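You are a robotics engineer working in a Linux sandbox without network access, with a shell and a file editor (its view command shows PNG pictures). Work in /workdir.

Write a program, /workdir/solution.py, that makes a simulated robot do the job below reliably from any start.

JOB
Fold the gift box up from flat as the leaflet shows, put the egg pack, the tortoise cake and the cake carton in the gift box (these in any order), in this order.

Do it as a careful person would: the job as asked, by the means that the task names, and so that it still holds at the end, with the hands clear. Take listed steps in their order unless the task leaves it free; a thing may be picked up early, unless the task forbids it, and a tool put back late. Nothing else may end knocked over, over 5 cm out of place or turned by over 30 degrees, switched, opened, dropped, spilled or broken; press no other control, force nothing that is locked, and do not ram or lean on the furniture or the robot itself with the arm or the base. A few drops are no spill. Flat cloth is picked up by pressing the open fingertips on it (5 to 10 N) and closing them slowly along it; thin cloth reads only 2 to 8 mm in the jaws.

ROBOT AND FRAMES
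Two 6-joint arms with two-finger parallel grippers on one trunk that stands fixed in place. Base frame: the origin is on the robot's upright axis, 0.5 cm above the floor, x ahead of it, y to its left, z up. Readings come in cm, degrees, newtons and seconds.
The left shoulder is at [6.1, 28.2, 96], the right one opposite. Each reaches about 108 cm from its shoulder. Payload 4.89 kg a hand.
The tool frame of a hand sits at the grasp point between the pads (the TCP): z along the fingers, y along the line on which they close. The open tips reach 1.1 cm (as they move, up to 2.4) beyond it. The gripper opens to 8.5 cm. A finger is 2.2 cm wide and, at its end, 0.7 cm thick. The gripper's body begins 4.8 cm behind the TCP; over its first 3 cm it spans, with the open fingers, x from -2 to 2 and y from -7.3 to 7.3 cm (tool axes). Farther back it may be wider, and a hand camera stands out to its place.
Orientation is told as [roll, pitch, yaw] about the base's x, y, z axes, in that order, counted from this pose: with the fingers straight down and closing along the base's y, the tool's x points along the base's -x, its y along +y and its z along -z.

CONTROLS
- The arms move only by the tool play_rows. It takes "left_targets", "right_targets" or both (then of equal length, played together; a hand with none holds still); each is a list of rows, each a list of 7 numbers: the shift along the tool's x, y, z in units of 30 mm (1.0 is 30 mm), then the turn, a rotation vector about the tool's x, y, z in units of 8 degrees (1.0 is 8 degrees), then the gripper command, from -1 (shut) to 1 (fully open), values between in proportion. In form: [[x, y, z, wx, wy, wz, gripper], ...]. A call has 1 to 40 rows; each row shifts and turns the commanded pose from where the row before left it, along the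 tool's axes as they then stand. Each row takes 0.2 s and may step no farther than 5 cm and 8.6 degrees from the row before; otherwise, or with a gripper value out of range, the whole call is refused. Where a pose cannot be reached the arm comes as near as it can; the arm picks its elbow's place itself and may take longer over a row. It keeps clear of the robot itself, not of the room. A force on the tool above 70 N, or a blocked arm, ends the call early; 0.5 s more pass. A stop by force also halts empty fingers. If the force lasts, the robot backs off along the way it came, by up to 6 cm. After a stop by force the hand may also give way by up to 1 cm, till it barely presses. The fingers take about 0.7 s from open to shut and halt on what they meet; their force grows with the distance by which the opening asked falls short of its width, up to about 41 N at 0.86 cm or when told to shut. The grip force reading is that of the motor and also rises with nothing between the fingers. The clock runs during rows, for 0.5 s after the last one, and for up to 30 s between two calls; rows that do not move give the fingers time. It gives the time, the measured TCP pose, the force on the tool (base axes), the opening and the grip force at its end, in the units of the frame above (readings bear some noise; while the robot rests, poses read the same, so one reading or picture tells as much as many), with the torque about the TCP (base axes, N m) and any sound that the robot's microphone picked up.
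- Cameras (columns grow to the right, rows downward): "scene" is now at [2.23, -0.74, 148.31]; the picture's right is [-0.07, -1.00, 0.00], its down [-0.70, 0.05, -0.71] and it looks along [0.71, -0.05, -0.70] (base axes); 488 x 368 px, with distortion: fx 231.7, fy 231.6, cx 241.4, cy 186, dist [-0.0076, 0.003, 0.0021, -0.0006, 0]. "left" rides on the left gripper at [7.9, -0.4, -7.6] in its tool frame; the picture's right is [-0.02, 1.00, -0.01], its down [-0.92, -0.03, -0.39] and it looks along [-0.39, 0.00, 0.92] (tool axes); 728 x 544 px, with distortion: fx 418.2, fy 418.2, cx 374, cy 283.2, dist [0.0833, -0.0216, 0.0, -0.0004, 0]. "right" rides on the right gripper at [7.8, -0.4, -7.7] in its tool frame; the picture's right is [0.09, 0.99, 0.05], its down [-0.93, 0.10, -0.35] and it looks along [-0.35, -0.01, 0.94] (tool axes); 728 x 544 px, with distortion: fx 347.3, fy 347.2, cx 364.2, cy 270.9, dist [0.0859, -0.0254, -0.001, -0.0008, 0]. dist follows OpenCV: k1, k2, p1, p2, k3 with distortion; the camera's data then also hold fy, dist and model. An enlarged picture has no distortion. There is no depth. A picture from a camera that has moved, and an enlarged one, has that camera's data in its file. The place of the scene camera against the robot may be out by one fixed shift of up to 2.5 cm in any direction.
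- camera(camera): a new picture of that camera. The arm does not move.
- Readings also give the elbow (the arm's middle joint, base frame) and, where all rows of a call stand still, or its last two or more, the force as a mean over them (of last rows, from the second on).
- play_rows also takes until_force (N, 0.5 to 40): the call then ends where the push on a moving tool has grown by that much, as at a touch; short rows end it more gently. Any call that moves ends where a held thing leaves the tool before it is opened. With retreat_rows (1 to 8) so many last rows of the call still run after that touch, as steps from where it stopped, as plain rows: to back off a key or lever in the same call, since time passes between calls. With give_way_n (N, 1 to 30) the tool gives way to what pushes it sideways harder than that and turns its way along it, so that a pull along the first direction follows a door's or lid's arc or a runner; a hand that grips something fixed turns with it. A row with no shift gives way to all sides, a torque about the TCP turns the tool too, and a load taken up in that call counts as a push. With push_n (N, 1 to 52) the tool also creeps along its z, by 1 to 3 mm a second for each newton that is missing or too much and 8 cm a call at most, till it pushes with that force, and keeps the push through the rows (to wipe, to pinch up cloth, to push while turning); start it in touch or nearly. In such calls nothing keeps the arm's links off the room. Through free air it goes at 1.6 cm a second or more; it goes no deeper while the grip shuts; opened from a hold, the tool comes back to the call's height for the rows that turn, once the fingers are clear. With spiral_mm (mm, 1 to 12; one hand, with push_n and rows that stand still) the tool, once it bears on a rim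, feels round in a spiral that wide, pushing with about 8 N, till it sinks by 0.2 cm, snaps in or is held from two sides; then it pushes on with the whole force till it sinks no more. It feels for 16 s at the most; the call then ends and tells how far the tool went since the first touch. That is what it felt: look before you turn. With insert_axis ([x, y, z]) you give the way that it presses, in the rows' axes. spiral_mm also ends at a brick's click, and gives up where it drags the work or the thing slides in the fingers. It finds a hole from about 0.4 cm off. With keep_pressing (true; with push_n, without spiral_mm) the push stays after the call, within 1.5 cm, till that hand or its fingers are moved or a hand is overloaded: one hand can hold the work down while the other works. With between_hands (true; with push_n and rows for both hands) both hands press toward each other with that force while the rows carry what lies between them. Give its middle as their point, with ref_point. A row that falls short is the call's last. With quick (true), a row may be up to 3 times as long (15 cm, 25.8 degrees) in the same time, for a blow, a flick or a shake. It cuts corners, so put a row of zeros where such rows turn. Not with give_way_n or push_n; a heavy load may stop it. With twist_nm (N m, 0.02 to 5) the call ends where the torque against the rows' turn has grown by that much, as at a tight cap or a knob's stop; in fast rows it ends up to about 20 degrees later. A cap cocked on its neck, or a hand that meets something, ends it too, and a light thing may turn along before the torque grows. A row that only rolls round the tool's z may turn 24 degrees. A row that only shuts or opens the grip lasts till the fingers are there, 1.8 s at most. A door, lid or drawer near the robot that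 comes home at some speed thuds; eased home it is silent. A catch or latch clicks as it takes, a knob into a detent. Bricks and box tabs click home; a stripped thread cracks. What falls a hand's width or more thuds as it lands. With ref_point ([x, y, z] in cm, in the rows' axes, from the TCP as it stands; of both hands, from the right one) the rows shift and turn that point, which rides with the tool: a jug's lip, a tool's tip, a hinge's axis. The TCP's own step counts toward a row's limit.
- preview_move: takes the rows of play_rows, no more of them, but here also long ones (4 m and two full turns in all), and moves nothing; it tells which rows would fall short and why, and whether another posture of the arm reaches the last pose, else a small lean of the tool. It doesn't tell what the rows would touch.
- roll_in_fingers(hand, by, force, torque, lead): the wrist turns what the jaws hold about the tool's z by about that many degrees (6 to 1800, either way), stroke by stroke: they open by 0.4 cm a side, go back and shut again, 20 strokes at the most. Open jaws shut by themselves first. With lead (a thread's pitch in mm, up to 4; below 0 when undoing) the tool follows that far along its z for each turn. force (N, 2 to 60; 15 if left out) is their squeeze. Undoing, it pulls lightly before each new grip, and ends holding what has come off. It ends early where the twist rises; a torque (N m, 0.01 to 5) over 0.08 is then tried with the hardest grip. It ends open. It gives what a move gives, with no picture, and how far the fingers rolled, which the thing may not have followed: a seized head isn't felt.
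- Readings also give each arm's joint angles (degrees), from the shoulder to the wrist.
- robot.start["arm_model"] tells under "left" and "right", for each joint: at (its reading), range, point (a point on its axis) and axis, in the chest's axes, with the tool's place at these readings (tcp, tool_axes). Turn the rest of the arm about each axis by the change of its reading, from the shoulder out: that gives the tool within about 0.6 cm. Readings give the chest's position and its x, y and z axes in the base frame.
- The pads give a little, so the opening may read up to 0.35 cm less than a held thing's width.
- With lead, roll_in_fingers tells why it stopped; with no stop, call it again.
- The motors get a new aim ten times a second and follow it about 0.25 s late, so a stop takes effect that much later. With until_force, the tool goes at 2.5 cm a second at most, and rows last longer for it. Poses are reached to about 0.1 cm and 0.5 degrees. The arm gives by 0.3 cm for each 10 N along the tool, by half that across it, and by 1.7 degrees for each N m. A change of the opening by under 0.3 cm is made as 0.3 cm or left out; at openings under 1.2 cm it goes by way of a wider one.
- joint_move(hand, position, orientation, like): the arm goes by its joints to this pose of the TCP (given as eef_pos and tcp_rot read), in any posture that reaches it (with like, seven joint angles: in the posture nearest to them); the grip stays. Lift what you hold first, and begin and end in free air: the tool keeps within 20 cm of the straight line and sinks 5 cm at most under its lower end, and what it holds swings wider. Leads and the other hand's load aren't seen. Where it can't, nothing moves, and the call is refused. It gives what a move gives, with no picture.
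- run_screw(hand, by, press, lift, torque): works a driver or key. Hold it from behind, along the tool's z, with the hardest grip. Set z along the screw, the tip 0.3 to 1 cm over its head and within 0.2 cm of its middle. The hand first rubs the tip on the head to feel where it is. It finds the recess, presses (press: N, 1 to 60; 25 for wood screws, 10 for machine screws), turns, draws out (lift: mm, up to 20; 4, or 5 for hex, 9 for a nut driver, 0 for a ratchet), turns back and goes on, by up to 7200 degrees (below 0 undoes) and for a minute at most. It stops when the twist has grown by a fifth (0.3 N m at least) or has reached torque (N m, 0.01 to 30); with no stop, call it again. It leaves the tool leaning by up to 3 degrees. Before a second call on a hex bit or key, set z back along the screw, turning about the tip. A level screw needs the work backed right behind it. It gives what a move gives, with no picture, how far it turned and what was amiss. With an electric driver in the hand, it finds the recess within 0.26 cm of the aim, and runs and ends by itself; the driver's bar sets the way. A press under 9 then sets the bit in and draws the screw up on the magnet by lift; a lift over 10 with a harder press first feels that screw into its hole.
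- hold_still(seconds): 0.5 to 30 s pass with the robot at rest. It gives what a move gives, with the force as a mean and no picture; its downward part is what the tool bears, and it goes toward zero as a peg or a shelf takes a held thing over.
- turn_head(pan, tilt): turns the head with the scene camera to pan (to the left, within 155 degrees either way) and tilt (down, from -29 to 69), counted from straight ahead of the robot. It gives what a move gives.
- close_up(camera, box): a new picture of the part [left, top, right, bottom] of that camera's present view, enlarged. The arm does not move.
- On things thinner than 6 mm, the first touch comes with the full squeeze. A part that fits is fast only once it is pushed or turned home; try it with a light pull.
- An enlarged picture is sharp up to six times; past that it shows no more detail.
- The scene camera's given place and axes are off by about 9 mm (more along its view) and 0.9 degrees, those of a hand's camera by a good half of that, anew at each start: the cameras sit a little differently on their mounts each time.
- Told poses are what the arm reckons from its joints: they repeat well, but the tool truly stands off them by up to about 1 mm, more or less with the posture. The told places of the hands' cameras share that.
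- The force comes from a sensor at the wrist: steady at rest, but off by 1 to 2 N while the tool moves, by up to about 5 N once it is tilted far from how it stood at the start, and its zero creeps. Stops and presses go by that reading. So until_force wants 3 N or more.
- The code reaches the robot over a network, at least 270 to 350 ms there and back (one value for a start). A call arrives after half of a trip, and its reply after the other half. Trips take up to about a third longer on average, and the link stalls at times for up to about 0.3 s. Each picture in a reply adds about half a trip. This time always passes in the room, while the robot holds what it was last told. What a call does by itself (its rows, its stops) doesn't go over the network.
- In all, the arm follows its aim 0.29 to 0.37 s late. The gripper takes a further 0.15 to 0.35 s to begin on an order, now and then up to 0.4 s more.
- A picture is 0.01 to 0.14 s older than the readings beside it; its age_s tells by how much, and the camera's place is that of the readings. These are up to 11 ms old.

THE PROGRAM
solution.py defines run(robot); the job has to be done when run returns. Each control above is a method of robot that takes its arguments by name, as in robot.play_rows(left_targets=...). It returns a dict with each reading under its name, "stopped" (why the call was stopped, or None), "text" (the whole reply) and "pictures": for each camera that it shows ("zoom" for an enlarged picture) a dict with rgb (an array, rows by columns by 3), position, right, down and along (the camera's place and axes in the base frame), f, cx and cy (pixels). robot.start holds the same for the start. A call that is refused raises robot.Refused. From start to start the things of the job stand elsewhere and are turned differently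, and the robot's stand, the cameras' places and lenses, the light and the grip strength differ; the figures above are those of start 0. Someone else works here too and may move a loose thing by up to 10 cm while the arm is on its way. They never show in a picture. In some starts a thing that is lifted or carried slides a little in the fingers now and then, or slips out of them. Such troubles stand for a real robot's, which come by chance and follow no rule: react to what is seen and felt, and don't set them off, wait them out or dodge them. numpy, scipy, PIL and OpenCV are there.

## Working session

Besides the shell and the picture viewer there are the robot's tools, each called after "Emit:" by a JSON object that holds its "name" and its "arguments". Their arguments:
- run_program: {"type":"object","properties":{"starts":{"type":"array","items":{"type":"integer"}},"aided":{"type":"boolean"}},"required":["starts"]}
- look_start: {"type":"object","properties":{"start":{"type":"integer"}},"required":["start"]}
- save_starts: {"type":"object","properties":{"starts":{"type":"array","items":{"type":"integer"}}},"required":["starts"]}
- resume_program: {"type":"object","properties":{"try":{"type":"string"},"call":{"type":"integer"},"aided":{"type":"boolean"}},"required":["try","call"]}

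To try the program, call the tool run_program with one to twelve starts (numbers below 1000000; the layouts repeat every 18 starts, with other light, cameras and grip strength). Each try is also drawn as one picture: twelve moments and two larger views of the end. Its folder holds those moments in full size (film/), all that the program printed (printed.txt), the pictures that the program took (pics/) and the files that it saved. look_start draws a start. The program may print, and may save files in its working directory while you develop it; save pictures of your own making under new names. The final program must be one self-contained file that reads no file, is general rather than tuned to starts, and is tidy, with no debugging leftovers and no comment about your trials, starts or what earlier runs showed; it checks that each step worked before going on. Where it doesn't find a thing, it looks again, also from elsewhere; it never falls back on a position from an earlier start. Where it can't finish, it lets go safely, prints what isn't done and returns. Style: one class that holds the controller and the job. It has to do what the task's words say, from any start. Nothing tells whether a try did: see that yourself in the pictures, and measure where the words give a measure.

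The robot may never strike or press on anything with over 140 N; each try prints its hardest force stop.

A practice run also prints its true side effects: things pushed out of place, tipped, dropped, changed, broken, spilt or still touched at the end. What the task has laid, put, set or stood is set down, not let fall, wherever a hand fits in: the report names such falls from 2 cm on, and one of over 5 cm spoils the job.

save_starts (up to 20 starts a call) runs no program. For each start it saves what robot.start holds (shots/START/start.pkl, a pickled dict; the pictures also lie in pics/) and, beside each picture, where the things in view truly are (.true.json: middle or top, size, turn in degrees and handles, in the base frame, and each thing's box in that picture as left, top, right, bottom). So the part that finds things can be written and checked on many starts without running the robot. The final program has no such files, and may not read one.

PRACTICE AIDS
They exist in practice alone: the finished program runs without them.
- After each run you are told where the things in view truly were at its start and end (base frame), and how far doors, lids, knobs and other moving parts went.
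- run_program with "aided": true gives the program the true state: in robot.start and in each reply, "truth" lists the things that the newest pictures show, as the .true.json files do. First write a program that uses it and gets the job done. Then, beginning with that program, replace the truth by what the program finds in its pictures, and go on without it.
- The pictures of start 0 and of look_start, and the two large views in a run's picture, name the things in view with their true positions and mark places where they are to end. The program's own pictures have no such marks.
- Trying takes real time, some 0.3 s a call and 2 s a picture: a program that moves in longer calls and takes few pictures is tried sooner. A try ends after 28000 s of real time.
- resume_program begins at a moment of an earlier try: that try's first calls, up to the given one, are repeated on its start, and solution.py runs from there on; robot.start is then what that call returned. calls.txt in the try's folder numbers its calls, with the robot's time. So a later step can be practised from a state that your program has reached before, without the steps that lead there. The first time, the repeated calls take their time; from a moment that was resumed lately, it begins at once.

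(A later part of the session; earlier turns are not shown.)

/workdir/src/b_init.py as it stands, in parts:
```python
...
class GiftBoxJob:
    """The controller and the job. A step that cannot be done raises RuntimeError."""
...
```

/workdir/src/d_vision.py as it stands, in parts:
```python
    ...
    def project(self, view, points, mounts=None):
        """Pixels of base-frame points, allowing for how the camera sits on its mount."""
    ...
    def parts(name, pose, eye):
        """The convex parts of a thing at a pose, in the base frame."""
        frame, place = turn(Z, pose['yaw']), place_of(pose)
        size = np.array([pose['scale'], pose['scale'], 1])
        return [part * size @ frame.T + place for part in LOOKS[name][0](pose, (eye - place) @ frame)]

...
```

```bash
cd /workdir && cat src/f_pack.py src/z_dbg.py build.sh dev/r1.py grid.py
```

```text
    # ------------------------------------------------------------------ packing

    def pack_sweets(self):
        """Puts the carton and the eggs at the two ends of the box and the cake between them."""
        for hand in HANDS:
            self.go_to_see(hand, *self.lookout(hand))
        hand = next((hand for hand in HANDS if self.look_around(hand, 'cake carton')), None)
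        if hand is None:
            raise RuntimeError('the sweets were not found')
        near = X * SIDE[hand]
        far_end = [(-near * 4 + Z, tool(0)), (-near * 4 + Z * 9, tool(0))]
        if self.spare_reach(hand, far_end) < 0:
            self.slide_box(near * max(range(9), key=lambda way: min(self.spare_reach(hand, far_end, near * way), 2)))
        for name, end in (('cake carton', -near), ('egg pack', near), ('tortoise cake', None)):
            if not any(self.pick(hand, name) and self.place(hand, name, end) for _ in range(6)):
                raise RuntimeError(f'the {name} could not be put in the box')
            self.to_do.remove(name)

    def spot(self, name, view, around, span):
        """Looks for a sweet in a picture, away from the box and the other sweets, and notes its pose."""
        avoid = [(self.to_base(X * x), 8) for x in (-5, 0, 5)]
        if name == 'tortoise cake' and 'egg pack' in self.sweets:
            avoid.append((place_of(self.sweets['egg pack']), 4))
        pose = {'x': around[0], 'y': around[1], 'z': self.box['z'] + TRAY_FLOOR, 'yaw': 0, 'scale': 1}
        guess, score = self.search(name, pose, view, span, avoid=avoid)
        pose, support = self.fit(name, guess, [view], {**PLANAR, 'scale': 0.1}, (0.45, 0.25), LOOKS[name][1] == 'red')
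        if score > 0.85 and support > 0.65:
            self.sweets[name] = pose
            return True
        return False

    def look_around(self, hand, name):
        """Searches the table on the hand's side of the box until the sweet is in view."""
        places = [np.array([SIDE[hand] * x, y, 0]) for x, y in ((33, 2), (22, -6), (38, -10), (38, 12), (50, 2))]
        if name in self.sweets:
            places.insert(0, self.to_box(place_of(self.sweets[name])) * [1, 1, 0])
        for place in places:
            self.go_to_see(hand, place + Z * 20, tool(0))
            view = self.picture(hand)
            if name in [other for other in self.to_do if self.spot(other, view, self.to_base(place), 20)]:
                return True
        return False

    def grip_axes(self, hand, name):
        """Fingers across the sweet, with the camera toward the front and away from the box."""
        if name == 'tortoise cake':
            return tool(90 * SIDE[hand])
        middle = 45 * SIDE[hand]
        return tool((self.sweets[name]['yaw'] - self.box['yaw'] - middle) % 180 - 90 + middle)

    def pick(self, hand, name):
        """Takes a sweet from above with a measured squeeze; True if it is held."""
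        sweet = SWEETS[name]
        if name not in self.sweets and not self.look_around(hand, name):
            return False
        for _ in range(5):
            before, axes = place_of(self.sweets[name]), self.grip_axes(hand, name)
            self.travel(hand, self.to_box(before) + Z * 9.5, axes, OPEN)
            if not self.spot(name, self.picture(hand), before, 4):
                if not self.look_around(hand, name):
                    return False
            elif np.linalg.norm(place_of(self.sweets[name]) - before) < 1:
                break
        foot, axes = self.to_box(place_of(self.sweets[name])), self.grip_axes(hand, name)
        width = sweet['width'] * self.sweets[name]['scale']
        self.move(hand, *[(foot + Z * 7, axes, width + 1.3)] * 2)
        if self.move(hand, (foot + Z * sweet['grip height'], axes, width + 1.3), until_force=5):
            squeeze = sweet['squeeze']
            for _ in range(3):
                self.set_opening(hand, width - squeeze)
                if self.reading[hand + '_grasp_force'] > sweet['force']:
                    self.carrying = hand
                    return True
                self.set_opening(hand, width + 0.6)
                squeeze += 0.25
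        point, _, opening = self.waypoint(hand)
        self.move(hand, (point + Z * 7, axes, opening))
        return False

    def place(self, hand, name, end):
        """Sets the held sweet down on the floor of the box; True if it got there."""
        sweet, width = SWEETS[name], SWEETS[name]['width'] * self.sweets[name]['scale']
        point, axes, opening = self.waypoint(hand)
        height = sweet['grip height'] + 7
        spot, new_axes = (0 * X, axes) if end is None else (end * (ROOM_X - 2.8 - width / 2), tool(0))
        held = self.move(hand, (point + Z * (height - point[2]), axes, opening),
                         (spot + Z * height, new_axes, opening), step=2.5)
        for _ in range(3):
            moved = held and self.look_at_box(OTHER[hand]) > 1
            held = held and self.move(hand, (spot + Z * height, new_axes, opening), step=2.5)
            if not moved:
                break
        if held and self.holds(hand, name):
            self.move(hand, (spot + Z * (CARD + sweet['grip height'] - 0.1), new_axes, opening), until_force=4)
        arrived = held and self.holds(hand, name)
        if arrived and self.fingertips(hand)[2] > CARD + sweet['grip height'] + 1.6:
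            raise RuntimeError(f'something is in the way of the {name}')
        self.set_opening(hand, width + 0.8)
        self.carrying = None
        point, axes, opening = self.waypoint(hand)
        self.move(hand, (point + Z * max(9 - point[2], 0), axes, opening), step=2.5)
        if arrived:
            self.sweets[name].update(zip('xyz', self.to_base(spot + Z * CARD)), yaw=self.box['yaw'] + 90)
            if end is not None:
                self.push_to_end(hand, name, end, width)
        return arrived

    def holds(self, hand, name):
        return self.reading[hand + '_grasp_force'] > SWEETS[name]['force'] / 3

    def push_to_end(self, hand, name, end, width):
        """Slides a sweet up to the end wall, where there was no room for a finger."""
        axes, foot = tool(90 * SIDE[hand]), self.to_box(place_of(self.sweets[name]))
        behind, way = foot - end * (width / 2 + FINGER) + Z * 0.4, end * (ROOM_X - 0.15 - width / 2 - foot @ end)
        self.travel(hand, behind - end * 0.7 + Z * 6.5, axes, 2, height=9)
        if self.move(hand, (behind - end * 0.7, axes, 2), until_force=5):
            self.move(hand, (behind + way, axes, 2), step=0.4, until_force=8)
            self.sweets[name].update(zip('xyz', self.to_base(foot + way)))
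        point = self.waypoint(hand)[0]
        self.move(hand, (point - end * 0.8, axes, 2), (point - end * 0.8 + Z * 8, axes, 2), step=2.5)


def run(robot):
    GiftBoxJob(robot).run()


# ---- debug wrapper
import pickle, time, sys
def fmt(v, n=2): return '(' + ','.join(f'{x:.{n}f}' for x in v) + ')'
STD = set(pickle.load(open('/workdir/shots/0/start.pkl', 'rb'))) | {'truth'}
class Spy:
    def __init__(s, robot): s.r = robot; s.start = robot.start; s.Refused = robot.Refused; s.truth = {}; s.n = 0; s.log = open('log.txt', 'w'); s.t = 0
    def say(s, *a): print(f'{s.n:3d} {s.t:4.0f}', *a, file=s.log, flush=True)
    def __getattr__(s, name):
        def call(**kw):
            r = getattr(s.r, name)(**kw); s.n += 1; s.t = r.get('t', s.t)
            for t in r.get('truth', []): s.truth[t['name']] = t
            if r.get('stopped') and 'as was asked' not in r['stopped']: s.say('!! STOP', r['stopped'][:150])
            for k, v in r.items():
                if k not in STD and not any(w in k for w in ('mean force', 'joints allow', 'still pressing', 'stopped in row', 'taken', 'stops so far')): s.say('!!', k, str(v)[:260])
            return r
        return call
    def hinges(s):
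        return ' '.join(''.join(w[0] for w in n.split()[2:]).upper() + f"={t['now']:.0f}" for n, t in sorted(s.truth.items()) if 'now' in t and 'gift' in n and abs(t['now']) > 0.5)
class Dbg(GiftBoxJob):
    def err(s, name, p):
        t = s.robot.truth.get(name)
        if not t: return f"at {fmt(place_of(p))} {p['yaw']:.1f}"
        return f"err={fmt((place_of(p) - [*t['centre'][:2], t['foot_top_z'][0]]) @ s.frame)} yaw{(p['yaw'] - t['yaw'] + 90) % 180 - 90:+.1f}"
    def fit(s, name, pose, views, free, *a):
        p, q = super().fit(name, pose, views, free, *a)
        s.robot.say('     fit', name, views[0]['camera'], s.err(name, p), f'q={q:.2f}', ' '.join(f"{k if isinstance(k, str) else k[1]}={p[k]:.2f}" for k in free if k not in ('x', 'y', 'z', 'yaw')))
        return p, q
    def search(s, name, *a, **k):
        p, q = super().search(name, *a, **k); s.robot.say('     search', name, f'{q:.2f}'); return p, q
    def picture(s, camera, *a):
        v = super().picture(camera, *a); s.save(f'pic{s.robot.n}', {k: x for k, x in v.items() if k != 'colour'}); return v
    def save(s, tag, view=None):
        pickle.dump(({k: v for k, v in s.__dict__.items() if k not in ('robot', 'reading')}, view, s.robot.truth), open(tag + '.pkl', 'wb'))
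    def set_opening(s, hand, opening):
        a = s.reading[hand + '_grip_width'], s.reading[hand + '_grasp_force']
        super().set_opening(hand, opening); s.robot.say('     grip', a, f'ask {opening:.2f}', s.reading[hand + '_grip_width'], s.reading[hand + '_grasp_force'], 'tips', fmt(s.fingertips(hand)))
    def move(s, hand, *w, **k):
        r = super().move(hand, *w, **k); d = s.fingertips(hand) - s.waypoint(hand)[0]
        if np.linalg.norm(d) > 0.6 or np.linalg.norm(s.force(hand)) > 20 and 'push_n' not in k: s.robot.say('!! off', hand, sys._getframe(1).f_code.co_name, 'aim', fmt(s.waypoint(hand)[0], 1), 'by', fmt(d, 1), 'F', fmt(s.force(hand), 0))
        return r
    def things(s):
        return ' '.join(f"{n[:3]}{fmt(s.to_box(np.array([*t['centre'][:2], t['foot_top_z'][0]])), 1)}y{(t['yaw'] - s.box['yaw']) % 180:.0f}t{t['tilt']}" for n, t in s.robot.truth.items() if n in SWEETS)
def traced(name):
    f = getattr(GiftBoxJob, name)
    def g(s, *a, **k):
        s.save(f'at{s.robot.n}'); n = s.robot.n
        r = f(s, *a, **k)
        s.robot.say(f'{name}@{n}', *[x for x in a if isinstance(x, str)], '->', r if not isinstance(r, float) else round(r, 1), '|', s.robot.hinges() if 'gift box' in s.to_do or name.endswith('sweets') else s.things())
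        return r
    setattr(Dbg, name, g)
for _n in 'calibrate pin slide_box lift_edge fold_wall fold_ears raise_end roll_end pack_sweets pick place push_to_end wait'.split():
    if hasattr(GiftBoxJob, _n): traced(_n)
def restore(job, path, n):
    job.__dict__.update(pickle.load(open(f'/workdir/runs/{path}/at{n}.pkl', 'rb'))[0]); job.robot.n = n
def run(robot):
    Dbg(Spy(robot)).run()
#!/bin/bash
# build.sh [dbg] [extra file]
cd /workdir; cat src/[a-f]_*.py > solution.py
[ "$1" = dbg ] && cat src/z_dbg.py $2 >> solution.py
python3 -m py_compile solution.py && python3 -m pyflakes solution.py 2>/dev/null; wc -l solution.py
def run(robot):
    j = Dbg(Spy(robot)); restore(j, '023_start17', 22)
    j.move('left', (np.array([3.5, -13.1, 17]), tool(0), 0)); print(j.reading['text'])
    j.move('left', (np.array([3.5, -13.1, 0.5]), tool(0), 0)); print(j.reading['text'][:700])
import sys,glob,cv2,numpy as np,os
# grid.py run cols width [names...]
run=sorted(glob.glob(f'/workdir/runs/{sys.argv[1]}*'))[-1]; cols=int(sys.argv[2]); w=int(sys.argv[3])
pats=sys.argv[4:] or ['pics/*']
fs=[f for p in pats for f in sorted(glob.glob(f'{run}/{p}*')) if f.endswith('.png') and '000_' not in os.path.basename(f)]
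ims=[]
for f in fs:
    im=cv2.imread(f); s=min(w/im.shape[1],w*0.75/im.shape[0]); im=cv2.resize(im,None,fx=s,fy=s,interpolation=cv2.INTER_AREA)
    o=np.zeros((int(w*0.75)+1,w+1,3),np.uint8); o[:im.shape[0],:im.shape[1]]=im[:o.shape[0],:o.shape[1]]
    cv2.putText(o,os.path.basename(f)[:-4],(3,14),0,0.5,(0,255,255),1); ims.append(o)
while len(ims)%cols: ims.append(ims[0]*0)
cv2.imwrite('/workdir/pics/g.png',np.vstack([np.hstack(ims[i:i+cols]) for i in range(0,len(ims),cols)]))
print(run,len(fs))
```

```bash
cd /workdir && cat runs/025_start17/log.txt | cut -c1-220 | head -90; ls runs/025_start17 | tr '\n' ' '; cat dev/vis.py
```

```text
  1    0      search gift box 1.47
  1    0      fit gift box scene err=(3.41,0.88,0.25) yaw-0.1 q=1.00 
  5    8      search gift box 1.19
  5    8      fit gift box right err=(0.27,0.08,1.56) yaw-0.0 q=0.99 
 15   30      fit gift box left err=(0.02,0.07,0.02) yaw+0.2 q=0.90 0=0.26 1=0.45 2=0.48 3=0.06 4=-0.02 5=0.22 0=-0.00 1=-0.44 2=1.47 3=0.15 4=0.54 5=-0.20
 15   30 calibrate@1 -> None | 
 22   46      fit gift box right err=(0.05,-0.02,0.02) yaw+0.2 q=0.99 
 22   46 pin@15 left -> None | 
 27   58 lift_edge@22 right -> 10.4 | FW=46
 30   72 wait@29 -> None | FW=152 LFE=-38 RFE=-38
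 33   78      fit gift box right err=(0.05,0.00,0.02) yaw+0.3 q=0.88 front=89.20
 33   78 fold_wall@15 right front -> None | FW=89 LFE=-17 RFE=-17
 35   82 !! off left travel aim (-3.5,-2.3,7.0) by (0.0,-0.0,-1.9) F (-1,0,1)
 41   92      fit gift box right err=(0.04,-0.02,0.02) yaw+0.4 q=0.88 front=87.25
 41   92 pin@33 left -> None | FW=87 LFE=-17 RFE=-17
 47  106 lift_edge@41 right -> 8.0 | BW=48 FW=87 LFE=-17 RFE=-17
 50  120 wait@49 -> None | BW=152 FW=87 LBE=-39 LFE=-17 RBE=-39 RFE=-17
 53  126      fit gift box right err=(-0.04,0.09,0.02) yaw+0.1 q=0.76 front=86.26 back=89.43
 53  126 fold_wall@33 right back -> None | BW=89 FW=87 LBE=-18 LFE=-17 RBE=-18 RFE=-17
 55  131 !! off left travel aim (-4.0,-0.0,7.0) by (0.1,-0.0,-1.8) F (-1,1,-0)
 61  140      fit gift box right err=(0.05,0.01,0.02) yaw+0.2 q=0.76 front=86.40 back=89.36
 61  140 pin@53 left -> None | BW=89 FW=87 LBE=-18 LFE=-17 RBE=-18 RFE=-17
 64  156 wait@63 -> None | BW=89 FW=86 LBE=-18 LFE=-17 RBE=-18 RFE=145
 68  171 wait@67 -> None | BW=88 FW=85 LBE=-18 LFE=-17 RBE=143 RFE=85
 71  177      fit gift box right err=(-0.02,0.10,0.02) yaw-0.0 q=0.98 front=84.69 back=86.49
 71  177 fold_ears@61 right -> None | BW=86 FW=85 LBE=-18 LFE=-17 RBE=84 RFE=85
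 72  180 !! off left travel aim (-12.0,-0.0,17.0) by (0.0,-0.1,-1.8) F (-1,0,-1)
 79  194      fit gift box left err=(0.01,0.09,0.02) yaw+0.2 q=0.69 front=85.22 back=85.99
 79  194 pin@71 right -> None | BW=86 FW=85 LBE=-18 LFE=-17 RBE=84 RFE=85
 82  210 wait@81 -> None | BW=86 FW=87 LBE=-18 LFE=144 RBE=84 RFE=85
 86  225 wait@85 -> None | BW=86 FW=86 LBE=144 LFE=84 RBE=84 RFE=85
 89  231      fit gift box left err=(0.00,0.06,0.02) yaw+0.3 q=0.85 front=86.13 back=85.60
 89  231 fold_ears@79 left -> None | BW=86 FW=86 LBE=85 LFE=84 RBE=84 RFE=85
 96  244 lift_edge@89 left -> 11.5 | BW=86 FW=86 LBE=84 LFE=84 LIW=40 LWT=9 RBE=84 RFE=85
 98  251 wait@97 -> None | BW=86 FW=86 LBE=84 LFE=84 LIW=15 RBE=84 RFE=85
101  255      fit gift box left err=(0.13,0.03,0.02) yaw+0.4 q=0.80 front=85.77 back=85.86 outer=5.92
108  268 lift_edge@101 left -> 2.2 | BW=86 FW=86 LBE=84 LFE=84 LIW=32 LOW=9 LWT=9 RBE=84 RFE=85
110  274 wait@109 -> None | BW=85 FW=85 LBE=89 LFE=89 LIW=29 LOW=85 LWT=8 RBE=84 RFE=85
113  278      fit gift box left err=(-0.10,0.05,0.02) yaw+0.5 q=0.72 front=85.50 back=84.85 outer=54.73
113  278 raise_end@89 left -> None | BW=85 FW=85 LBE=85 LFE=84 LIW=17 LOW=45 LWT=1 RBE=84 RFE=85
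114  282 !! off right travel aim (12.0,-0.0,17.0) by (-0.0,-0.0,-1.3) F (-1,-0,0)
121  296      fit gift box right err=(0.01,0.09,0.02) yaw+0.2 q=0.99 front=84.54 back=85.12
121  296 pin@113 left -> None | BW=85 FW=85 LBE=84 LFE=84 LIW=19 LOW=39 LWT=2 RBE=84 RFE=85
129  310 lift_edge@121 right -> 11.5 | BW=85 FW=85 LBE=84 LFE=84 LIW=19 LOW=38 LWT=2 RBE=84 RFE=85 RIW=41 RWT=9
131  317 wait@130 -> None | BW=85 FW=85 LBE=84 LFE=84 LIW=19 LOW=38 LWT=2 RBE=84 RFE=85 RIW=41
134  321      fit gift box right err=(-0.11,0.04,0.02) yaw+0.1 q=0.83 front=84.26 back=85.38 outer=5.81
141  334 lift_edge@134 right -> 1.0 | BW=85 FW=85 LBE=84 LFE=84 LIW=19 LOW=38 LWT=2 RBE=84 RFE=85 RIW=32 ROW=9 RWT=9
143  340 wait@142 -> None | BW=84 FW=85 LBE=84 LFE=84 LIW=19 LOW=38 LWT=2 RBE=88 RFE=89 RIW=32 ROW=83 RWT=9
146  344      fit gift box right err=(0.02,0.05,0.02) yaw+0.1 q=0.53 front=84.28 back=84.78 outer=29.34
146  344      search gift box 1.04
146  344      fit gift box right err=(0.03,0.32,0.02) yaw+0.2 q=0.50 front=81.13 back=87.82 outer=23.60
149  354 wait@148 -> None | BW=84 FW=85 LBE=84 LFE=84 LIW=20 LOW=38 LWT=2 RBE=89 RFE=89 RIW=23 ROW=89 RWT=4
152  358      fit gift box right err=(0.03,0.08,0.02) yaw+0.1 q=0.52 front=83.95 back=84.89 outer=30.88
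152  358      search gift box 1.08
152  358      fit gift box right err=(0.05,0.48,0.02) yaw+0.1 q=0.45 front=79.13 back=89.52 outer=23.29
155  368 wait@154 -> None | BW=84 FW=85 LBE=84 LFE=84 LIW=20 LOW=38 LWT=2 RBE=90 RFE=90 RIW=21 ROW=90 RWT=3
158  372      fit gift box right err=(0.02,0.07,0.02) yaw+0.1 q=0.51 front=84.15 back=84.40 outer=32.29
158  372      search gift box 1.07
158  372      fit gift box right err=(0.02,0.08,0.02) yaw+0.1 q=0.51 front=84.01 back=84.53 outer=32.26
161  382 wait@160 -> None | BW=84 FW=85 LBE=84 LFE=84 LIW=20 LOW=38 LWT=2 RBE=90 RFE=90 RIW=22 ROW=89 RWT=4
164  386      fit gift box right err=(0.02,0.08,0.02) yaw+0.0 q=0.50 front=84.14 back=84.31 outer=32.17
164  386      search gift box 1.05
164  386      fit gift box right err=(0.05,0.21,0.02) yaw+0.1 q=0.51 front=82.60 back=85.69 outer=31.78
167  396 wait@166 -> None | BW=84 FW=85 LBE=84 LFE=84 LIW=20 LOW=38 LWT=2 RBE=89 RFE=89 RIW=22 ROW=89 RWT=4
170  399      fit gift box right err=(-0.04,0.16,0.02) yaw+0.0 q=0.54 front=83.35 back=84.98 outer=32.11
170  399      search gift box 1.10
170  399      fit gift box right err=(-0.04,0.17,0.02) yaw+0.0 q=0.54 front=83.32 back=85.01 outer=32.10
173  409 wait@172 -> None | BW=84 FW=85 LBE=84 LFE=84 LIW=20 LOW=38 LWT=2 RBE=90 RFE=90 RIW=21 ROW=89 RWT=3
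176  413      fit gift box right err=(-0.02,0.14,0.02) yaw+0.1 q=0.53 front=83.57 back=84.72 outer=32.40
176  413      search gift box 1.10
176  413      fit gift box right err=(-0.00,0.34,0.02) yaw+0.1 q=0.49 front=81.20 back=87.06 outer=29.86
179  423 wait@178 -> None | BW=84 FW=85 LBE=84 LFE=84 LIW=20 LOW=38 LWT=2 RBE=89 RFE=90 RIW=21 ROW=89 RWT=3
182  427      fit gift box right err=(-0.00,0.13,0.02) yaw+0.0 q=0.52 front=83.61 back=84.57 outer=31.36
182  427      search gift box 1.08
182  427      fit gift box right err=(0.00,0.60,0.02) yaw+0.0 q=0.45 front=78.02 back=89.90 outer=24.31
183  430 !! off left let_go aim (-5.5,-0.1,24.0) by (0.0,-0.1,-1.9) F (-1,1,-1)
at1.pkl at101.pkl at109.pkl at113.pkl at121.pkl at130.pkl at134.pkl at142.pkl at148.pkl at15.pkl at154.pkl at160.pkl at166.pkl at172.pkl at178.pkl at22.pkl at29.pkl at33.pkl at41.pkl at49.pkl at53.pkl at61.pkl at63.pkl at67.pkl at71.pkl at79.pkl at81.pkl at85.pkl at89.pkl at97.pkl calls.txt film film.png log.txt pic1.pkl pic101.pkl pic11.pkl pic113.pkl pic121.pkl pic13.pkl pic134.pkl pic146.pkl pic15.pkl pic152.pkl pic158.pkl pic164.pkl pic170.pkl pic176.pkl pic182.pkl pic22.pkl pic33.pkl pic4.pkl pic41.pkl pic5.pkl pic53.pkl pic61.pkl pic71.pkl pic79.pkl pic89.pkl pic9.pkl pics printed.txt solution.py import numpy as np, cv2, json
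from scipy.spatial.transform import Rotation as Rot
def load(path):
    c=json.load(open(path.replace('.png','.json'))); c['rgb']=cv2.imread(path)[:,:,::-1].copy()
    for k in ('position','right','down','along'): c[k]=np.array(c[k])
    return c
def project(c,P):
    d=P-c['position']; z=d@c['along']; x=d@c['right']/z; y=d@c['down']/z
    k1,k2,p1,p2,k3=c.get('dist',[0]*5); r2=x*x+y*y; s=1+r2*(k1+r2*(k2+r2*k3))
    xd=x*s+2*p1*x*y+p2*(r2+2*x*x); yd=y*s+p1*(r2+2*y*y)+2*p2*x*y
    return np.stack([c['cx']+c['f']*xd,c['cy']+c.get('fy',c['f'])*yd],-1)
def ortho(c,o,yaw,z,hx,hy,s):
    B=Rot.from_euler('z',yaw,degrees=True).as_matrix()
    xs,ys=np.meshgrid(np.arange(-hx*s,hx*s+1)/s,-np.arange(-hy*s,hy*s+1)/s)
    P=np.stack([xs,ys,np.full_like(xs,z)],-1)@B.T+o
    uv=project(c,P).astype(np.float32)
    return cv2.remap(c['rgb'],uv[...,0],uv[...,1],cv2.INTER_CUBIC)
```

View /workdir/start0/pics/000_scene.png

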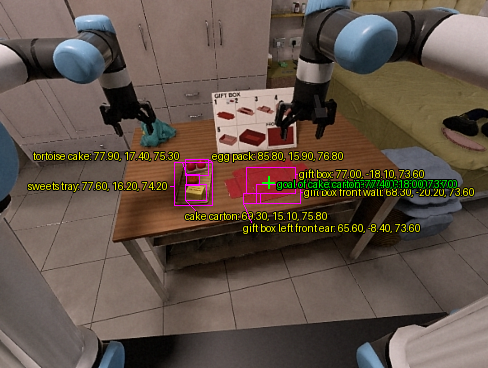

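```bash
cd /workdir && ./build.sh && cat > ov.py <<'E'
import sys,pickle,cv2,numpy as np,glob
src=''.join(open(f).read() for f in sorted(glob.glob('/workdir/src/[a-f]_*.py'))); exec(src)
def load(run,n):
    st,view,truth=pickle.load(open(sorted(glob.glob(f'/workdir/runs/{run}*'))[-1]+f'/pic{n}.pkl','rb'))
    j=GiftBoxJob.__new__(GiftBoxJob); j.__dict__.update(st)
    view['colour']=np.log(cv2.GaussianBlur(np.asarray(view['rgb'],np.float32),(0,0),0.8)+8)
    return j,view,truth
def hinge_pose(j,truth):
    p=dict(j.box)
    for n,t in truth.items():
        if 'now' in t and 'gift' in n:
            w=n.split()[2:]
            k=w[0] if len(w)==2 else (w[0],{'wall':'ridge'}.get(w[1],w[1]))
            p[k]=t['now']
    return p
def overlay(j,view,name,pose,col=(0,255,0),im=None):
    im=np.ascontiguousarray(np.array(view['rgb'])[:,:,::-1]) if im is None else im
    for part in j.parts(name,pose,view['position']):
        h=cv2.convexHull(np.round(j.project(view,part)*8).astype(np.int32)); cv2.polylines(im,[h],True,col,1,cv2.LINE_AA,3)
    return im
def sheet(ims,cols,w=500,name='g'):
    ims=[cv2.resize(i,(w,int(w*0.75)),interpolation=cv2.INTER_AREA) for i in ims]
    while len(ims)%cols: ims.append(ims[0]*0)
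    cv2.imwrite(f'/workdir/pics/{name}.png',np.vstack([np.hstack(ims[i:i+cols]) for i in range(0,len(ims),cols)]))
if __name__=='__main__':
    ims=[]
    for n in sys.argv[2:]:
        j,v,t=load(sys.argv[1],n); ims.append(overlay(j,v,'gift box',hinge_pose(j,t) if t else j.box))
    sheet(ims,min(3,len(ims)))
E
python3 ov.py 025 101 113 134 146 152 89
```

```text
846 solution.py
```

View /workdir/pics/g.png

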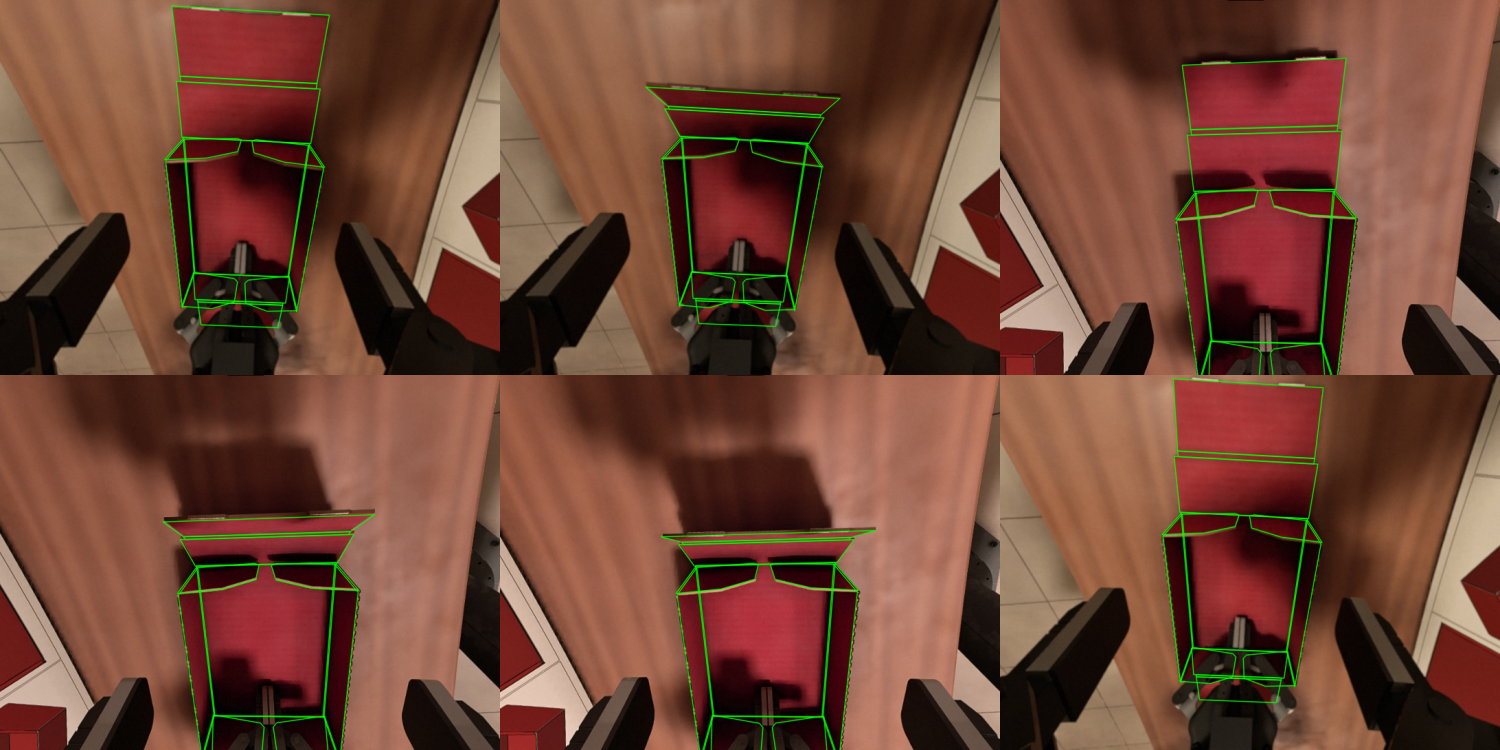

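```bash
cd /workdir && cat dev/e12.py | head -70; echo ------; cat dev/e13.py | head -50; echo -----; cat runs/018_start17/printed.txt | cut -c1-200 | head -60
```

```text
def run(robot):
    c = Ctl(robot); c.scene = robot.start['pictures']['scene']
    th = {t['name']: t for t in robot.start['truth']}
    c.frame([0, 0, 74.3], -90)
    t = c.L(th['sweets tray']['centre'])
    c.go(left=[((t[0], t[1] - 2, 22), tool(0), 8.5)]); c.truth('left')
    for name, tipz in (('tortoise cake', 0.9), ('cake carton', 1.8), ('egg pack', 1.2)):
        t = th[name]; p = c.L(t['centre']); w = t['size'][1]
        yaw = (t['yaw'] + 90) % 180 - 90 if name != 'tortoise cake' else 0
        R = tool(yaw)
        at = lambda z, g: ((p[0], p[1], z + ext(w)), R, g)
        c.go(left=[at(12, 8.5)]); c.truth('left')
        c.go(left=[at(8, w + 1.5), at(tipz, w + 1.5), at(tipz, w + 0.62)], step=2)
        g = w + 0.62
        for i in range(6):
            g -= 0.31
            c.go(left=[at(tipz, g)])
            a = c.last['left_grip_width'], c.last['left_grasp_force']
            wait(c, 0.5)
            print(name, w, round(g, 2), a, c.last['left_grip_width'], c.last['left_grasp_force'], c.last['left_mean force'])
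            if c.last['left_grasp_force'] > 3: break
        c.truth('left')
        c.go(left=[at(tipz + 1.5, g)], step=0.5); wait(c, 1)
        print('   up', c.last['left_grip_width'], c.last['left_grasp_force'], c.last['left_mean force'], c.last['stopped'], thing(c.truth('left'), name)['centre'], t['centre'])
        c.go(left=[at(tipz, g), at(tipz, w + 1.5), at(tipz, w + 1.5)], step=0.5)
        c.go(left=[at(12, w + 1.5)])
------
def stretch(h, p, R):
    side = 1 if h == 'left' else -1
    w = p - 24.2 * R[:, 2] - np.array([6, 42 * side, 96])
    r = np.hypot(w[0], w[1]); rho = np.sqrt(max(r * r - 13.3 ** 2, 0))
    a = np.arctan2(w[1], w[0]) + side * np.arctan2(13.3, rho)
    u = np.array([np.cos(a), np.sin(a), 0]); k = np.array([-R[2, 2], R[:, 2] @ u]); k /= np.linalg.norm(k)
    return np.linalg.norm(np.array([rho, w[2]]) - 10 * k)
def run(robot):
    c = Ctl(robot); c.scene = robot.start['pictures']['scene']
    th = {t['name']: t for t in robot.start['truth']}
    b = th['gift box']
    c.frame([*b['centre'][:2], b['foot_top_z'][0]], b['yaw'])
    for h, P, R in [('left', (x, 3, 0), tool(-90, l, 180)) for x, l in ((-8, 25), (-5, 25), (-3, 25), (-1, 25), (1, 25), (1, 40), (3, 40))] + [('right', (3, y, 0), tool(0, 20, 90)) for y in (-2, 0, 1, 2, 3)] + [('right', (3, y, 0), tool(0, 20, -90)) for y in (-40, -44, -46, -48, -50, -54)]:
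        p, R, _ = tip(P, R); p = c.W(p); R = c.B @ R; p0, R0 = c.pose(h)
        r = robot.preview_move(**{h + '_targets': [[*map(float, R0.T @ (p - p0) / 3), *map(float, Rot.from_matrix(R0.T @ R).as_rotvec(degrees=True) / 8), 1]]})
        print(h, P, round(stretch(h, p, R), 1), r['text'][:170].replace('\n', ' '), list(r.keys()) if P[0] == -8 or P[1] == -54 else '')
    R = tool(0)
    c.go(right=[tip((0, 0, 8), R), tip((0, 0, 1), R)])
    c.go(right=[tip((0, 0, -1), R)], step=0.2, until_force=4, tag='touch')
    p = c.L(c.cmd['right'][0])
    c.go(right=[(p, R, 0)] * 3 + [(p - Y * 11, R, 0)], step=0.6, push_n=10, tag='drag'); ang(c)
    c.cmd['right'] = c.pose('right')
    c.go(right=[tip((0, -11, 15), R)])
    c.frame([0, 0, b['foot_top_z'][0]], -90)
    for name, tipz in (('cake carton', 1.8), ('egg pack', 1.2)):
        t = th[name]; p = c.L(t['centre']); w = t['size'][1]
        yaw = (t['yaw'] + 90) % 180 - 90
        R = tool(yaw)
        at = lambda z, g: ((p[0], p[1], z + ext(w)), R, g)
        c.go(left=[at(12, 8.5)]); c.truth('left')
        c.go(left=[at(8, w + 1.5), at(tipz, w + 1.5)], step=2)
        for s in (0.2, 0.35, 0.5, 0.65, 1.0):
            c.go(left=[at(tipz, w - s)]); wait(c, 0.5)
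            print(name, w, s, c.last['left_grip_width'], c.last['left_grasp_force'])
            c.go(left=[at(tipz, w + 0.6)])
        c.go(left=[at(12, w + 1.5)])
-----
[press]  | l p=(-4.07,2.96,2.79) F=(-7.3,-7.1,35.0) w=0.0
[edge]  | r p=(-2.98,-12.56,2.42) F=(-1.1,-7.5,3.2) w=0.0
[lifted]  | r p=(-2.93,-11.32,5.55) F=(-1.1,-0.4,-0.2) w=0.0
   <> box=(0.0,0.2,0.1) yaw=-83.0 tilt=0 
[edge]  | r p=(-3.02,-12.45,2.42) F=(-1.5,-7.7,3.4) w=0.0
[lifted]  | r p=(-3.01,-11.54,5.67) F=(-0.5,-10.6,7.3) w=0.0
   <> box=(0.1,0.3,0.1) yaw=-83.0 tilt=0 FW=46 
   <> box=(0.1,0.3,0.1) yaw=-83.0 tilt=0 FW=20 
[over]  | r p=(3.05,-4.63,4.56) F=(0.1,-6.6,6.4) w=0.0
   <> box=(0.0,0.0,0.1) yaw=-82.0 tilt=0 FW=148 RFE=-24 LFE=-24 
   <> box=(0.0,0.0,0.1) yaw=-82.0 tilt=0 FW=87 RFE=-10 LFE=-10 
[press]  | l p=(-4.00,-2.17,2.78) F=(-3.6,-4.6,34.1) w=0.0
[edge]  | r p=(-2.92,12.63,2.43) F=(-1.0,8.2,0.2) w=0.0
[lifted]  | r p=(-2.90,11.69,5.78) F=(1.5,7.0,3.3) w=0.0
   <> box=(0.0,0.1,0.1) yaw=-82.0 tilt=0 FW=87 BW=48 LFE=-10 RFE=-10 
   <> box=(0.0,0.1,0.1) yaw=-82.0 tilt=0 FW=87 BW=20 LFE=-10 RFE=-10 
[over]  | r p=(2.99,4.65,4.68) F=(-0.2,3.7,6.0) w=0.0
   <> box=(0.0,0.0,0.1) yaw=-82.0 tilt=0 BW=145 FW=87 LFE=-10 RBE=-17 LBE=-17 RFE=-10 
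   <> box=(0.0,0.0,0.1) yaw=-82.0 tilt=0 FW=87 BW=86 LFE=-10 RBE=-5 LBE=-5 RFE=-10 
   <> box=(0.0,0.0,0.1) yaw=-82.0 tilt=0 FW=87 BW=86 LOW=0 LFE=-10 LWT=-0 RBE=-5 LBE=-5 LIW=-0 ROW=0 RFE=-10 RWT=-0 
[ear]  | r p=(6.56,3.23,4.60) F=(0.3,-0.5,-0.2) w=0.0
   <> box=(0.0,0.0,0.1) yaw=-82.0 tilt=0 RBE=148 FW=87 BW=82 LFE=-10 RFE=-10 LBE=-5 
   <> box=(0.0,0.0,0.1) yaw=-83.0 tilt=0 FW=87 RBE=88 LFE=-10 BW=81 RFE=-10 LBE=-5 
[ear]  | r p=(6.52,-3.13,4.66) F=(0.3,0.2,-0.4) w=0.0
   <> box=(0.0,0.1,0.1) yaw=-82.0 tilt=0 RFE=147 FW=84 RBE=88 LFE=-10 BW=81 LBE=-5 
   <> box=(0.0,0.1,0.1) yaw=-82.0 tilt=0 FW=82 RFE=87 LFE=-10 RBE=88 BW=81 LBE=-5 
   <> box=(0.0,0.1,0.1) yaw=-82.0 tilt=0 FW=82 LOW=0 LFE=-10 BW=81 LWT=-0 LBE=-5 RIW=-0 RFE=87 RWT=0 LIW=-0 RBE=88 
[] STOP in row 5 (left hand): the force on the tool passed its limit at 70  | l p=(-5.03,-0.11,2.84) F=(-1.9,-0.3,1.7) w=0.0
[press]  | l p=(-5.05,-0.12,2.78) F=(-7.4,-7.0,35.9) w=0.0
[edge]  | r p=(21.29,0.13,2.41) F=(6.4,-0.2,1.0) w=0.0
[lifted]  | r p=(17.21,0.09,6.93) F=(1.2,-1.2,0.9) w=0.0
   <> box=(-0.1,0.0,0.1) yaw=-82.0 tilt=0 RIW=10 RWT=11 ROW=39 FW=82 BW=81 RBE=88 RFE=87 LFE=-10 LBE=-5 
[edge]  | r p=(20.82,-0.04,2.49) F=(8.5,-1.8,2.4) w=0.0
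[lifted]  | r p=(16.68,-0.01,6.88) F=(0.7,-1.5,1.1) w=0.0
   <> box=(-0.1,0.0,0.1) yaw=-82.0 tilt=0 RIW=7 RWT=8 ROW=45 FW=82 BW=81 RFE=87 RBE=88 LFE=-10 LBE=-5 
[edge]  | r p=(20.67,-0.02,2.44) F=(9.1,-2.4,3.0) w=0.0
[lifted]  | r p=(16.61,-0.03,6.80) F=(1.3,-1.9,1.7) w=0.0
   <> box=(-0.1,0.0,0.1) yaw=-82.0 tilt=0 RIW=7 RWT=8 ROW=46 FW=82 BW=81 RFE=87 RBE=88 LFE=-10 LBE=-5 
[edge]  | r p=(20.69,-0.01,2.54) F=(9.0,-1.9,3.5) w=0.0
[lifted]  | r p=(16.59,0.03,6.89) F=(0.9,-1.1,1.0) w=0.0
   <> box=(-0.1,0.1,0.1) yaw=-82.0 tilt=0 RIW=6 RWT=7 ROW=46 FW=82 BW=81 RBE=88 RFE=87 LFE=-10 LBE=-5 
   <> box=(-0.1,0.1,0.1) yaw=-82.0 tilt=0 RIW=1 RWT=1 FW=82 BW=81 LFE=-10 LBE=-5 ROW=22 RFE=87 
   <> box=(-0.1,0.1,0.1) yaw=-82.0 tilt=0 RIW=1 LOW=0 RWT=1 FW=82 BW=81 LFE=-10 LBE=-5 LWT=-0 ROW=22 LIW=-0 RFE=87 
```

```bash
cd /workdir && sed -n '/^def run/,$p' runs/018_start17/solution.py | tail -32; grep -n "def lift" -A22 runs/018_start17/solution.py | head -50; cat runs/019_start17/printed.txt | cut -c1-160 | head -40
```

```text
def run(robot):
    c = Ctl(robot); c.scene = robot.start['pictures']['scene']
    c.frame([59.8, -19.8, 74.3], -82.8)
    RL = tool(-90, 25, 180); RR = tool(0)
    c.go(right=[tip((5, -13, 25), RR)])
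    hold(c, 'left', (-3, 3), RL)
    wall(c, 'right', -3, 3, -1, RR, 150)
    c.go(right=[tip((8, 0, 8), RR), tip((8, 13, 8), RR)])
    hold(c, 'left', (-3, -2), RL)
    wall(c, 'right', -3, 3, 1, RR, 150)
    c.peek(); reframe(c)
    ear(c, 'right', 1, 1, RR, 150)
    ear(c, 'right', 1, -1, RR, 150)
    c.go(right=[tip((22, 0, 10), tool(90))])
    c.peek(); reframe(c)
    hold(c, 'left', (-4, 0), RL)
    flap(c, 'right', 1, tool(90))
    c.peek()
117:def lift_edge(c, h, hinge, out, r, R, upto, pre=0.3):
118-    hinge = np.array(hinge, float); out = np.array(out, float)
119-    s = hinge + out * (r + 1.1 + 0.7)
120-    c.go(**{h: [tip(s + Z * 9, R), tip(s + Z * 0.6, R)]})
121-    c.go(**{h: [tip(s - Z * 0.5, R)]}, step=0.2, until_force=4, tag='table')
122-    p = c.L(c.cmd[h][0]) + Z * 0.03
123-    c.go(**{h: [(p - out * 1.5, None, None)]}, step=0.15, until_force=6, tag='edge')
124-    p = c.L(c.cmd[h][0])
125-    o = p - out * r
126-    path = [(p - out * pre, None, None)] * 2 + [(o + (r - pre) * (out * cs(a)[0] + Z * cs(a)[1]), None, None) for a in np.arange(5, upto + 0.1, 5)]
127-    c.go(**{h: path}, tag='lifted')
128-    return o
129:def lift_edge(c, h, hinge, out, r, R, upto, need=7.5):
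130-    hinge = np.array(hinge, float); out = np.array(out, float)
131-    s = hinge + out * (r + 1.1 + 0.5)
132-    c.go(**{h: [tip(s + Z * 9, R), tip(s + Z * 0.6, R)]})
133-    f0 = c.B.T @ c.last[h + '_contact_force']
134-    c.go(**{h: [tip(s - Z * 0.5, R)]}, step=0.2, until_force=4, tag='table')
135-    p = c.L(c.cmd[h][0]) + Z * 0.02 - out * 0.2
136-    for i in range(10):
137-        p = p - out * 0.15
138-        c.go(**{h: [(p, None, None)]}, step=0.15, tag='in')
139-        if (c.B.T @ c.last[h + '_contact_force'] - f0) @ out > need: break
140-    q = c.L(c.pose(h)[0]); pre = (q - p) @ out + 0.05
141-    o = p - out * (r - pre)
142-    print('pre', pre, 'o', o)
143-    path = [(o + (r - pre) * (out * cs(a)[0] + Z * cs(a)[1]), None, None) for a in np.arange(5, upto + 0.1, 5)]
144-    c.go(**{h: path}, tag='lifted')
145-    return o
146-def hold(c, h, p, R, n=35):
147-    c.go(**{h: [tip((p[0], p[1], 12), R), tip((p[0], p[1], 0.8), R)]})
148-    c.go(**{h: [(None, None, None)] * 5}, push_n=n, keep_pressing=True, insert_axis=list(R.T @ -Z), tag='press')
149-def force(c, h): return c.B.T @ c.last[h + '_contact_force']
150:def lift_edge(c, h, hinge, out, r, R, upto, need=7.0, z0=9):
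151-    hinge = np.array(hinge, float); out = np.array(out, float)
152-    s = hinge + out * (r + 1.1 + 0.6)
153-    c.go(**{h: [tip(s + Z * z0, R)]})
154-    for attempt in range(3):
155-        c.go(**{h: [tip(s + Z * 1.5, R), tip(s + Z * 0.5, R)]})
156-        f0 = force(c, h)
157-        c.go(**{h: [tip(s - Z * 0.5, R)]}, step=0.2, until_force=4, tag='table')
158-        p = c.L(c.cmd[h][0]) - Z * 0.03 - out * 0.2
159-        for i in range(12):
160-            p = p - out * 0.15
161-            c.go(**{h: [(p, None, None)]}, step=0.15)
162-            if (force(c, h) - f0) @ out > need: break
163-        c.show('edge', [h])
164-        q = c.L(c.pose(h)[0]); pre = (q - p) @ out + 0.05
165-        o = p - out * (r - pre)
166-        arc = lambda a: (o + (r - pre) * (out * cs(a)[0] + Z * cs(a)[1]), None, None)
   <> box=(0.0,0.0,0.1) yaw=-82.0 tilt=0 RIW=1 RWT=1 FW=82 BW=81 LFE=-10 LBE=-5 ROW=22 RFE=87 
[up]  | r p=(10.21,-0.09,11.10) F=(0.9,-0.8,0.7) w=0.0
   <> box=(0.0,0.0,0.1) yaw=-82.0 tilt=0 RIW=8 RWT=9 FW=82 ROW=91 BW=81 RBE=91 RFE=91 LFE=-10 LBE=-5 
[over]  | r p=(7.16,-0.07,8.09) F=(1.6,-0.7,9.9) w=0.0
   <> box=(0.0,0.0,0.1) yaw=-82.0 tilt=0 RIW=25 RWT=66 ROW=92 RBE=102 RFE=105 FW=82 BW=81 LFE=-10 LBE=-5 
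   <> box=(0.0,0.0,0.1) yaw=-82.0 tilt=0 RIW=25 RWT=66 ROW=92 RBE=102 RFE=105 LOW=0 FW=82 BW=81 LFE=-10 LBE=-5 LWT=-0 
[off]  | r p=(18.66,-0.06,10.93) F=(-0.5,-1.0,1.0) w=0.0
   <> box=(0.0,0.0,0.1) yaw=-82.0 tilt=0 RIW=12 FW=83 BW=82 RWT=38 LFE=-10 LBE=-5 ROW=52 RBE=88 RFE=87 
   <> box=(0.0,0.0,0.1) yaw=-82.0 tilt=0 RIW=12 LOW=0 FW=83 BW=82 RWT=38 LFE=-10 LBE=-5 LWT=-0 ROW=52 RBE=88 RFE=87 
[a]  | r p=(8.76,-0.10,7.36) F=(1.2,-0.2,2.0) w=5.47
   <> box=(0.1,-0.0,0.1) yaw=-82.0 tilt=0 RWT=70 RIW=22 ROW=91 RFE=94 RBE=94 FW=83 BW=83 LFE=-10 LBE=-5 
[b]  | r p=(7.96,-0.04,6.35) F=(0.3,-0.3,0.8) w=3.81
   <> box=(0.1,-0.0,0.1) yaw=-82.0 tilt=0 RWT=87 RIW=26 ROW=89 RBE=91 RFE=91 FW=84 BW=84 LFE=-10 LBE=-5 
   <> box=(0.1,-0.0,0.1) yaw=-82.0 tilt=0 RWT=87 RIW=26 ROW=89 RBE=91 RFE=91 LOW=0 FW=84 BW=84 LFE=-10 LBE=-5 LWT=-0 
[c]  | r p=(8.13,-0.01,5.41) F=(-0.3,0.2,1.8) w=3.4
   <> box=(0.1,-0.0,0.1) yaw=-82.0 tilt=0 RWT=98 RIW=31 ROW=89 RBE=91 RFE=91 FW=86 BW=86 LFE=-10 LBE=-5 
[d]  | r p=(8.66,0.00,4.37) F=(1.2,-0.7,3.1) w=2.19
   <> box=(0.1,-0.0,0.1) yaw=-82.0 tilt=0 RWT=102 RIW=52 ROW=90 RBE=91 RFE=91 FW=86 BW=86 LFE=-10 LBE=-5 
   <> box=(0.1,-0.0,0.1) yaw=-82.0 tilt=0 RWT=101 RIW=50 ROW=90 RBE=91 RFE=90 LOW=0 FW=86 BW=86 LFE=-10 LBE=-5 LWT=-0 
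[e]  | r p=(8.94,-0.00,4.03) F=(-6.7,-2.7,8.1) w=1.77
   <> box=(0.1,-0.0,0.1) yaw=-82.0 tilt=0 RIW=63 RWT=100 ROW=89 RBE=90 RFE=90 FW=86 BW=86 LFE=-10 LBE=-5 
[f]  | r p=(9.34,-0.00,4.09) F=(-3.4,-4.5,8.7) w=0.88
   <> box=(0.1,-0.0,0.1) yaw=-82.0 tilt=0 RIW=103 RWT=73 ROW=90 RBE=90 RFE=90 FW=86 BW=86 LFE=-10 LBE=-5 
eft_elbow: [33.0, 25.1, 124.1]
right_eef_pos: [61.7, -29.05, 78.39]
right_tcp_rot: [0.3, -0.2, 7.9]
right_contact_force: [-4.9, 2.7, 8.7]
right_mean force: [-4.01, 7.54, 9.04]
right_moment: [0.03, 0.04, -0.01]
right_grip_width: 0.88
right_grasp_force: 11.7
right_joint angles: [-0.7, 29.5, 0.0, 111.6, 141.2, 89.6, -8.6]
right_elbow: [26.9, -41.52, 132.99]
right joints allow a turn about the tool's z of: [180.0, -160.0]
chest position: [-0.08, 0.04, 96.01]
chest axes: [[1.0, 0.0, 0.001], [0.0, 1.0, -0.0004], [-0.001, 0.0004, 1.0]]
head pan, tilt: [-6.8, 52.6]
stops so far: 1, the hardest at 70 N
[g]  | r p=(9.40,-0.04,10.22) F=(0.1,-0.5,-0.1) w=2.75
   <> box=(0.1,-0.0,0.1) yaw=-82.0 tilt=0 RWT=83 RIW=97 ROW=90 FW=86 BW=86 RBE=90 RFE=90 LFE=-10 LBE=-5 
```

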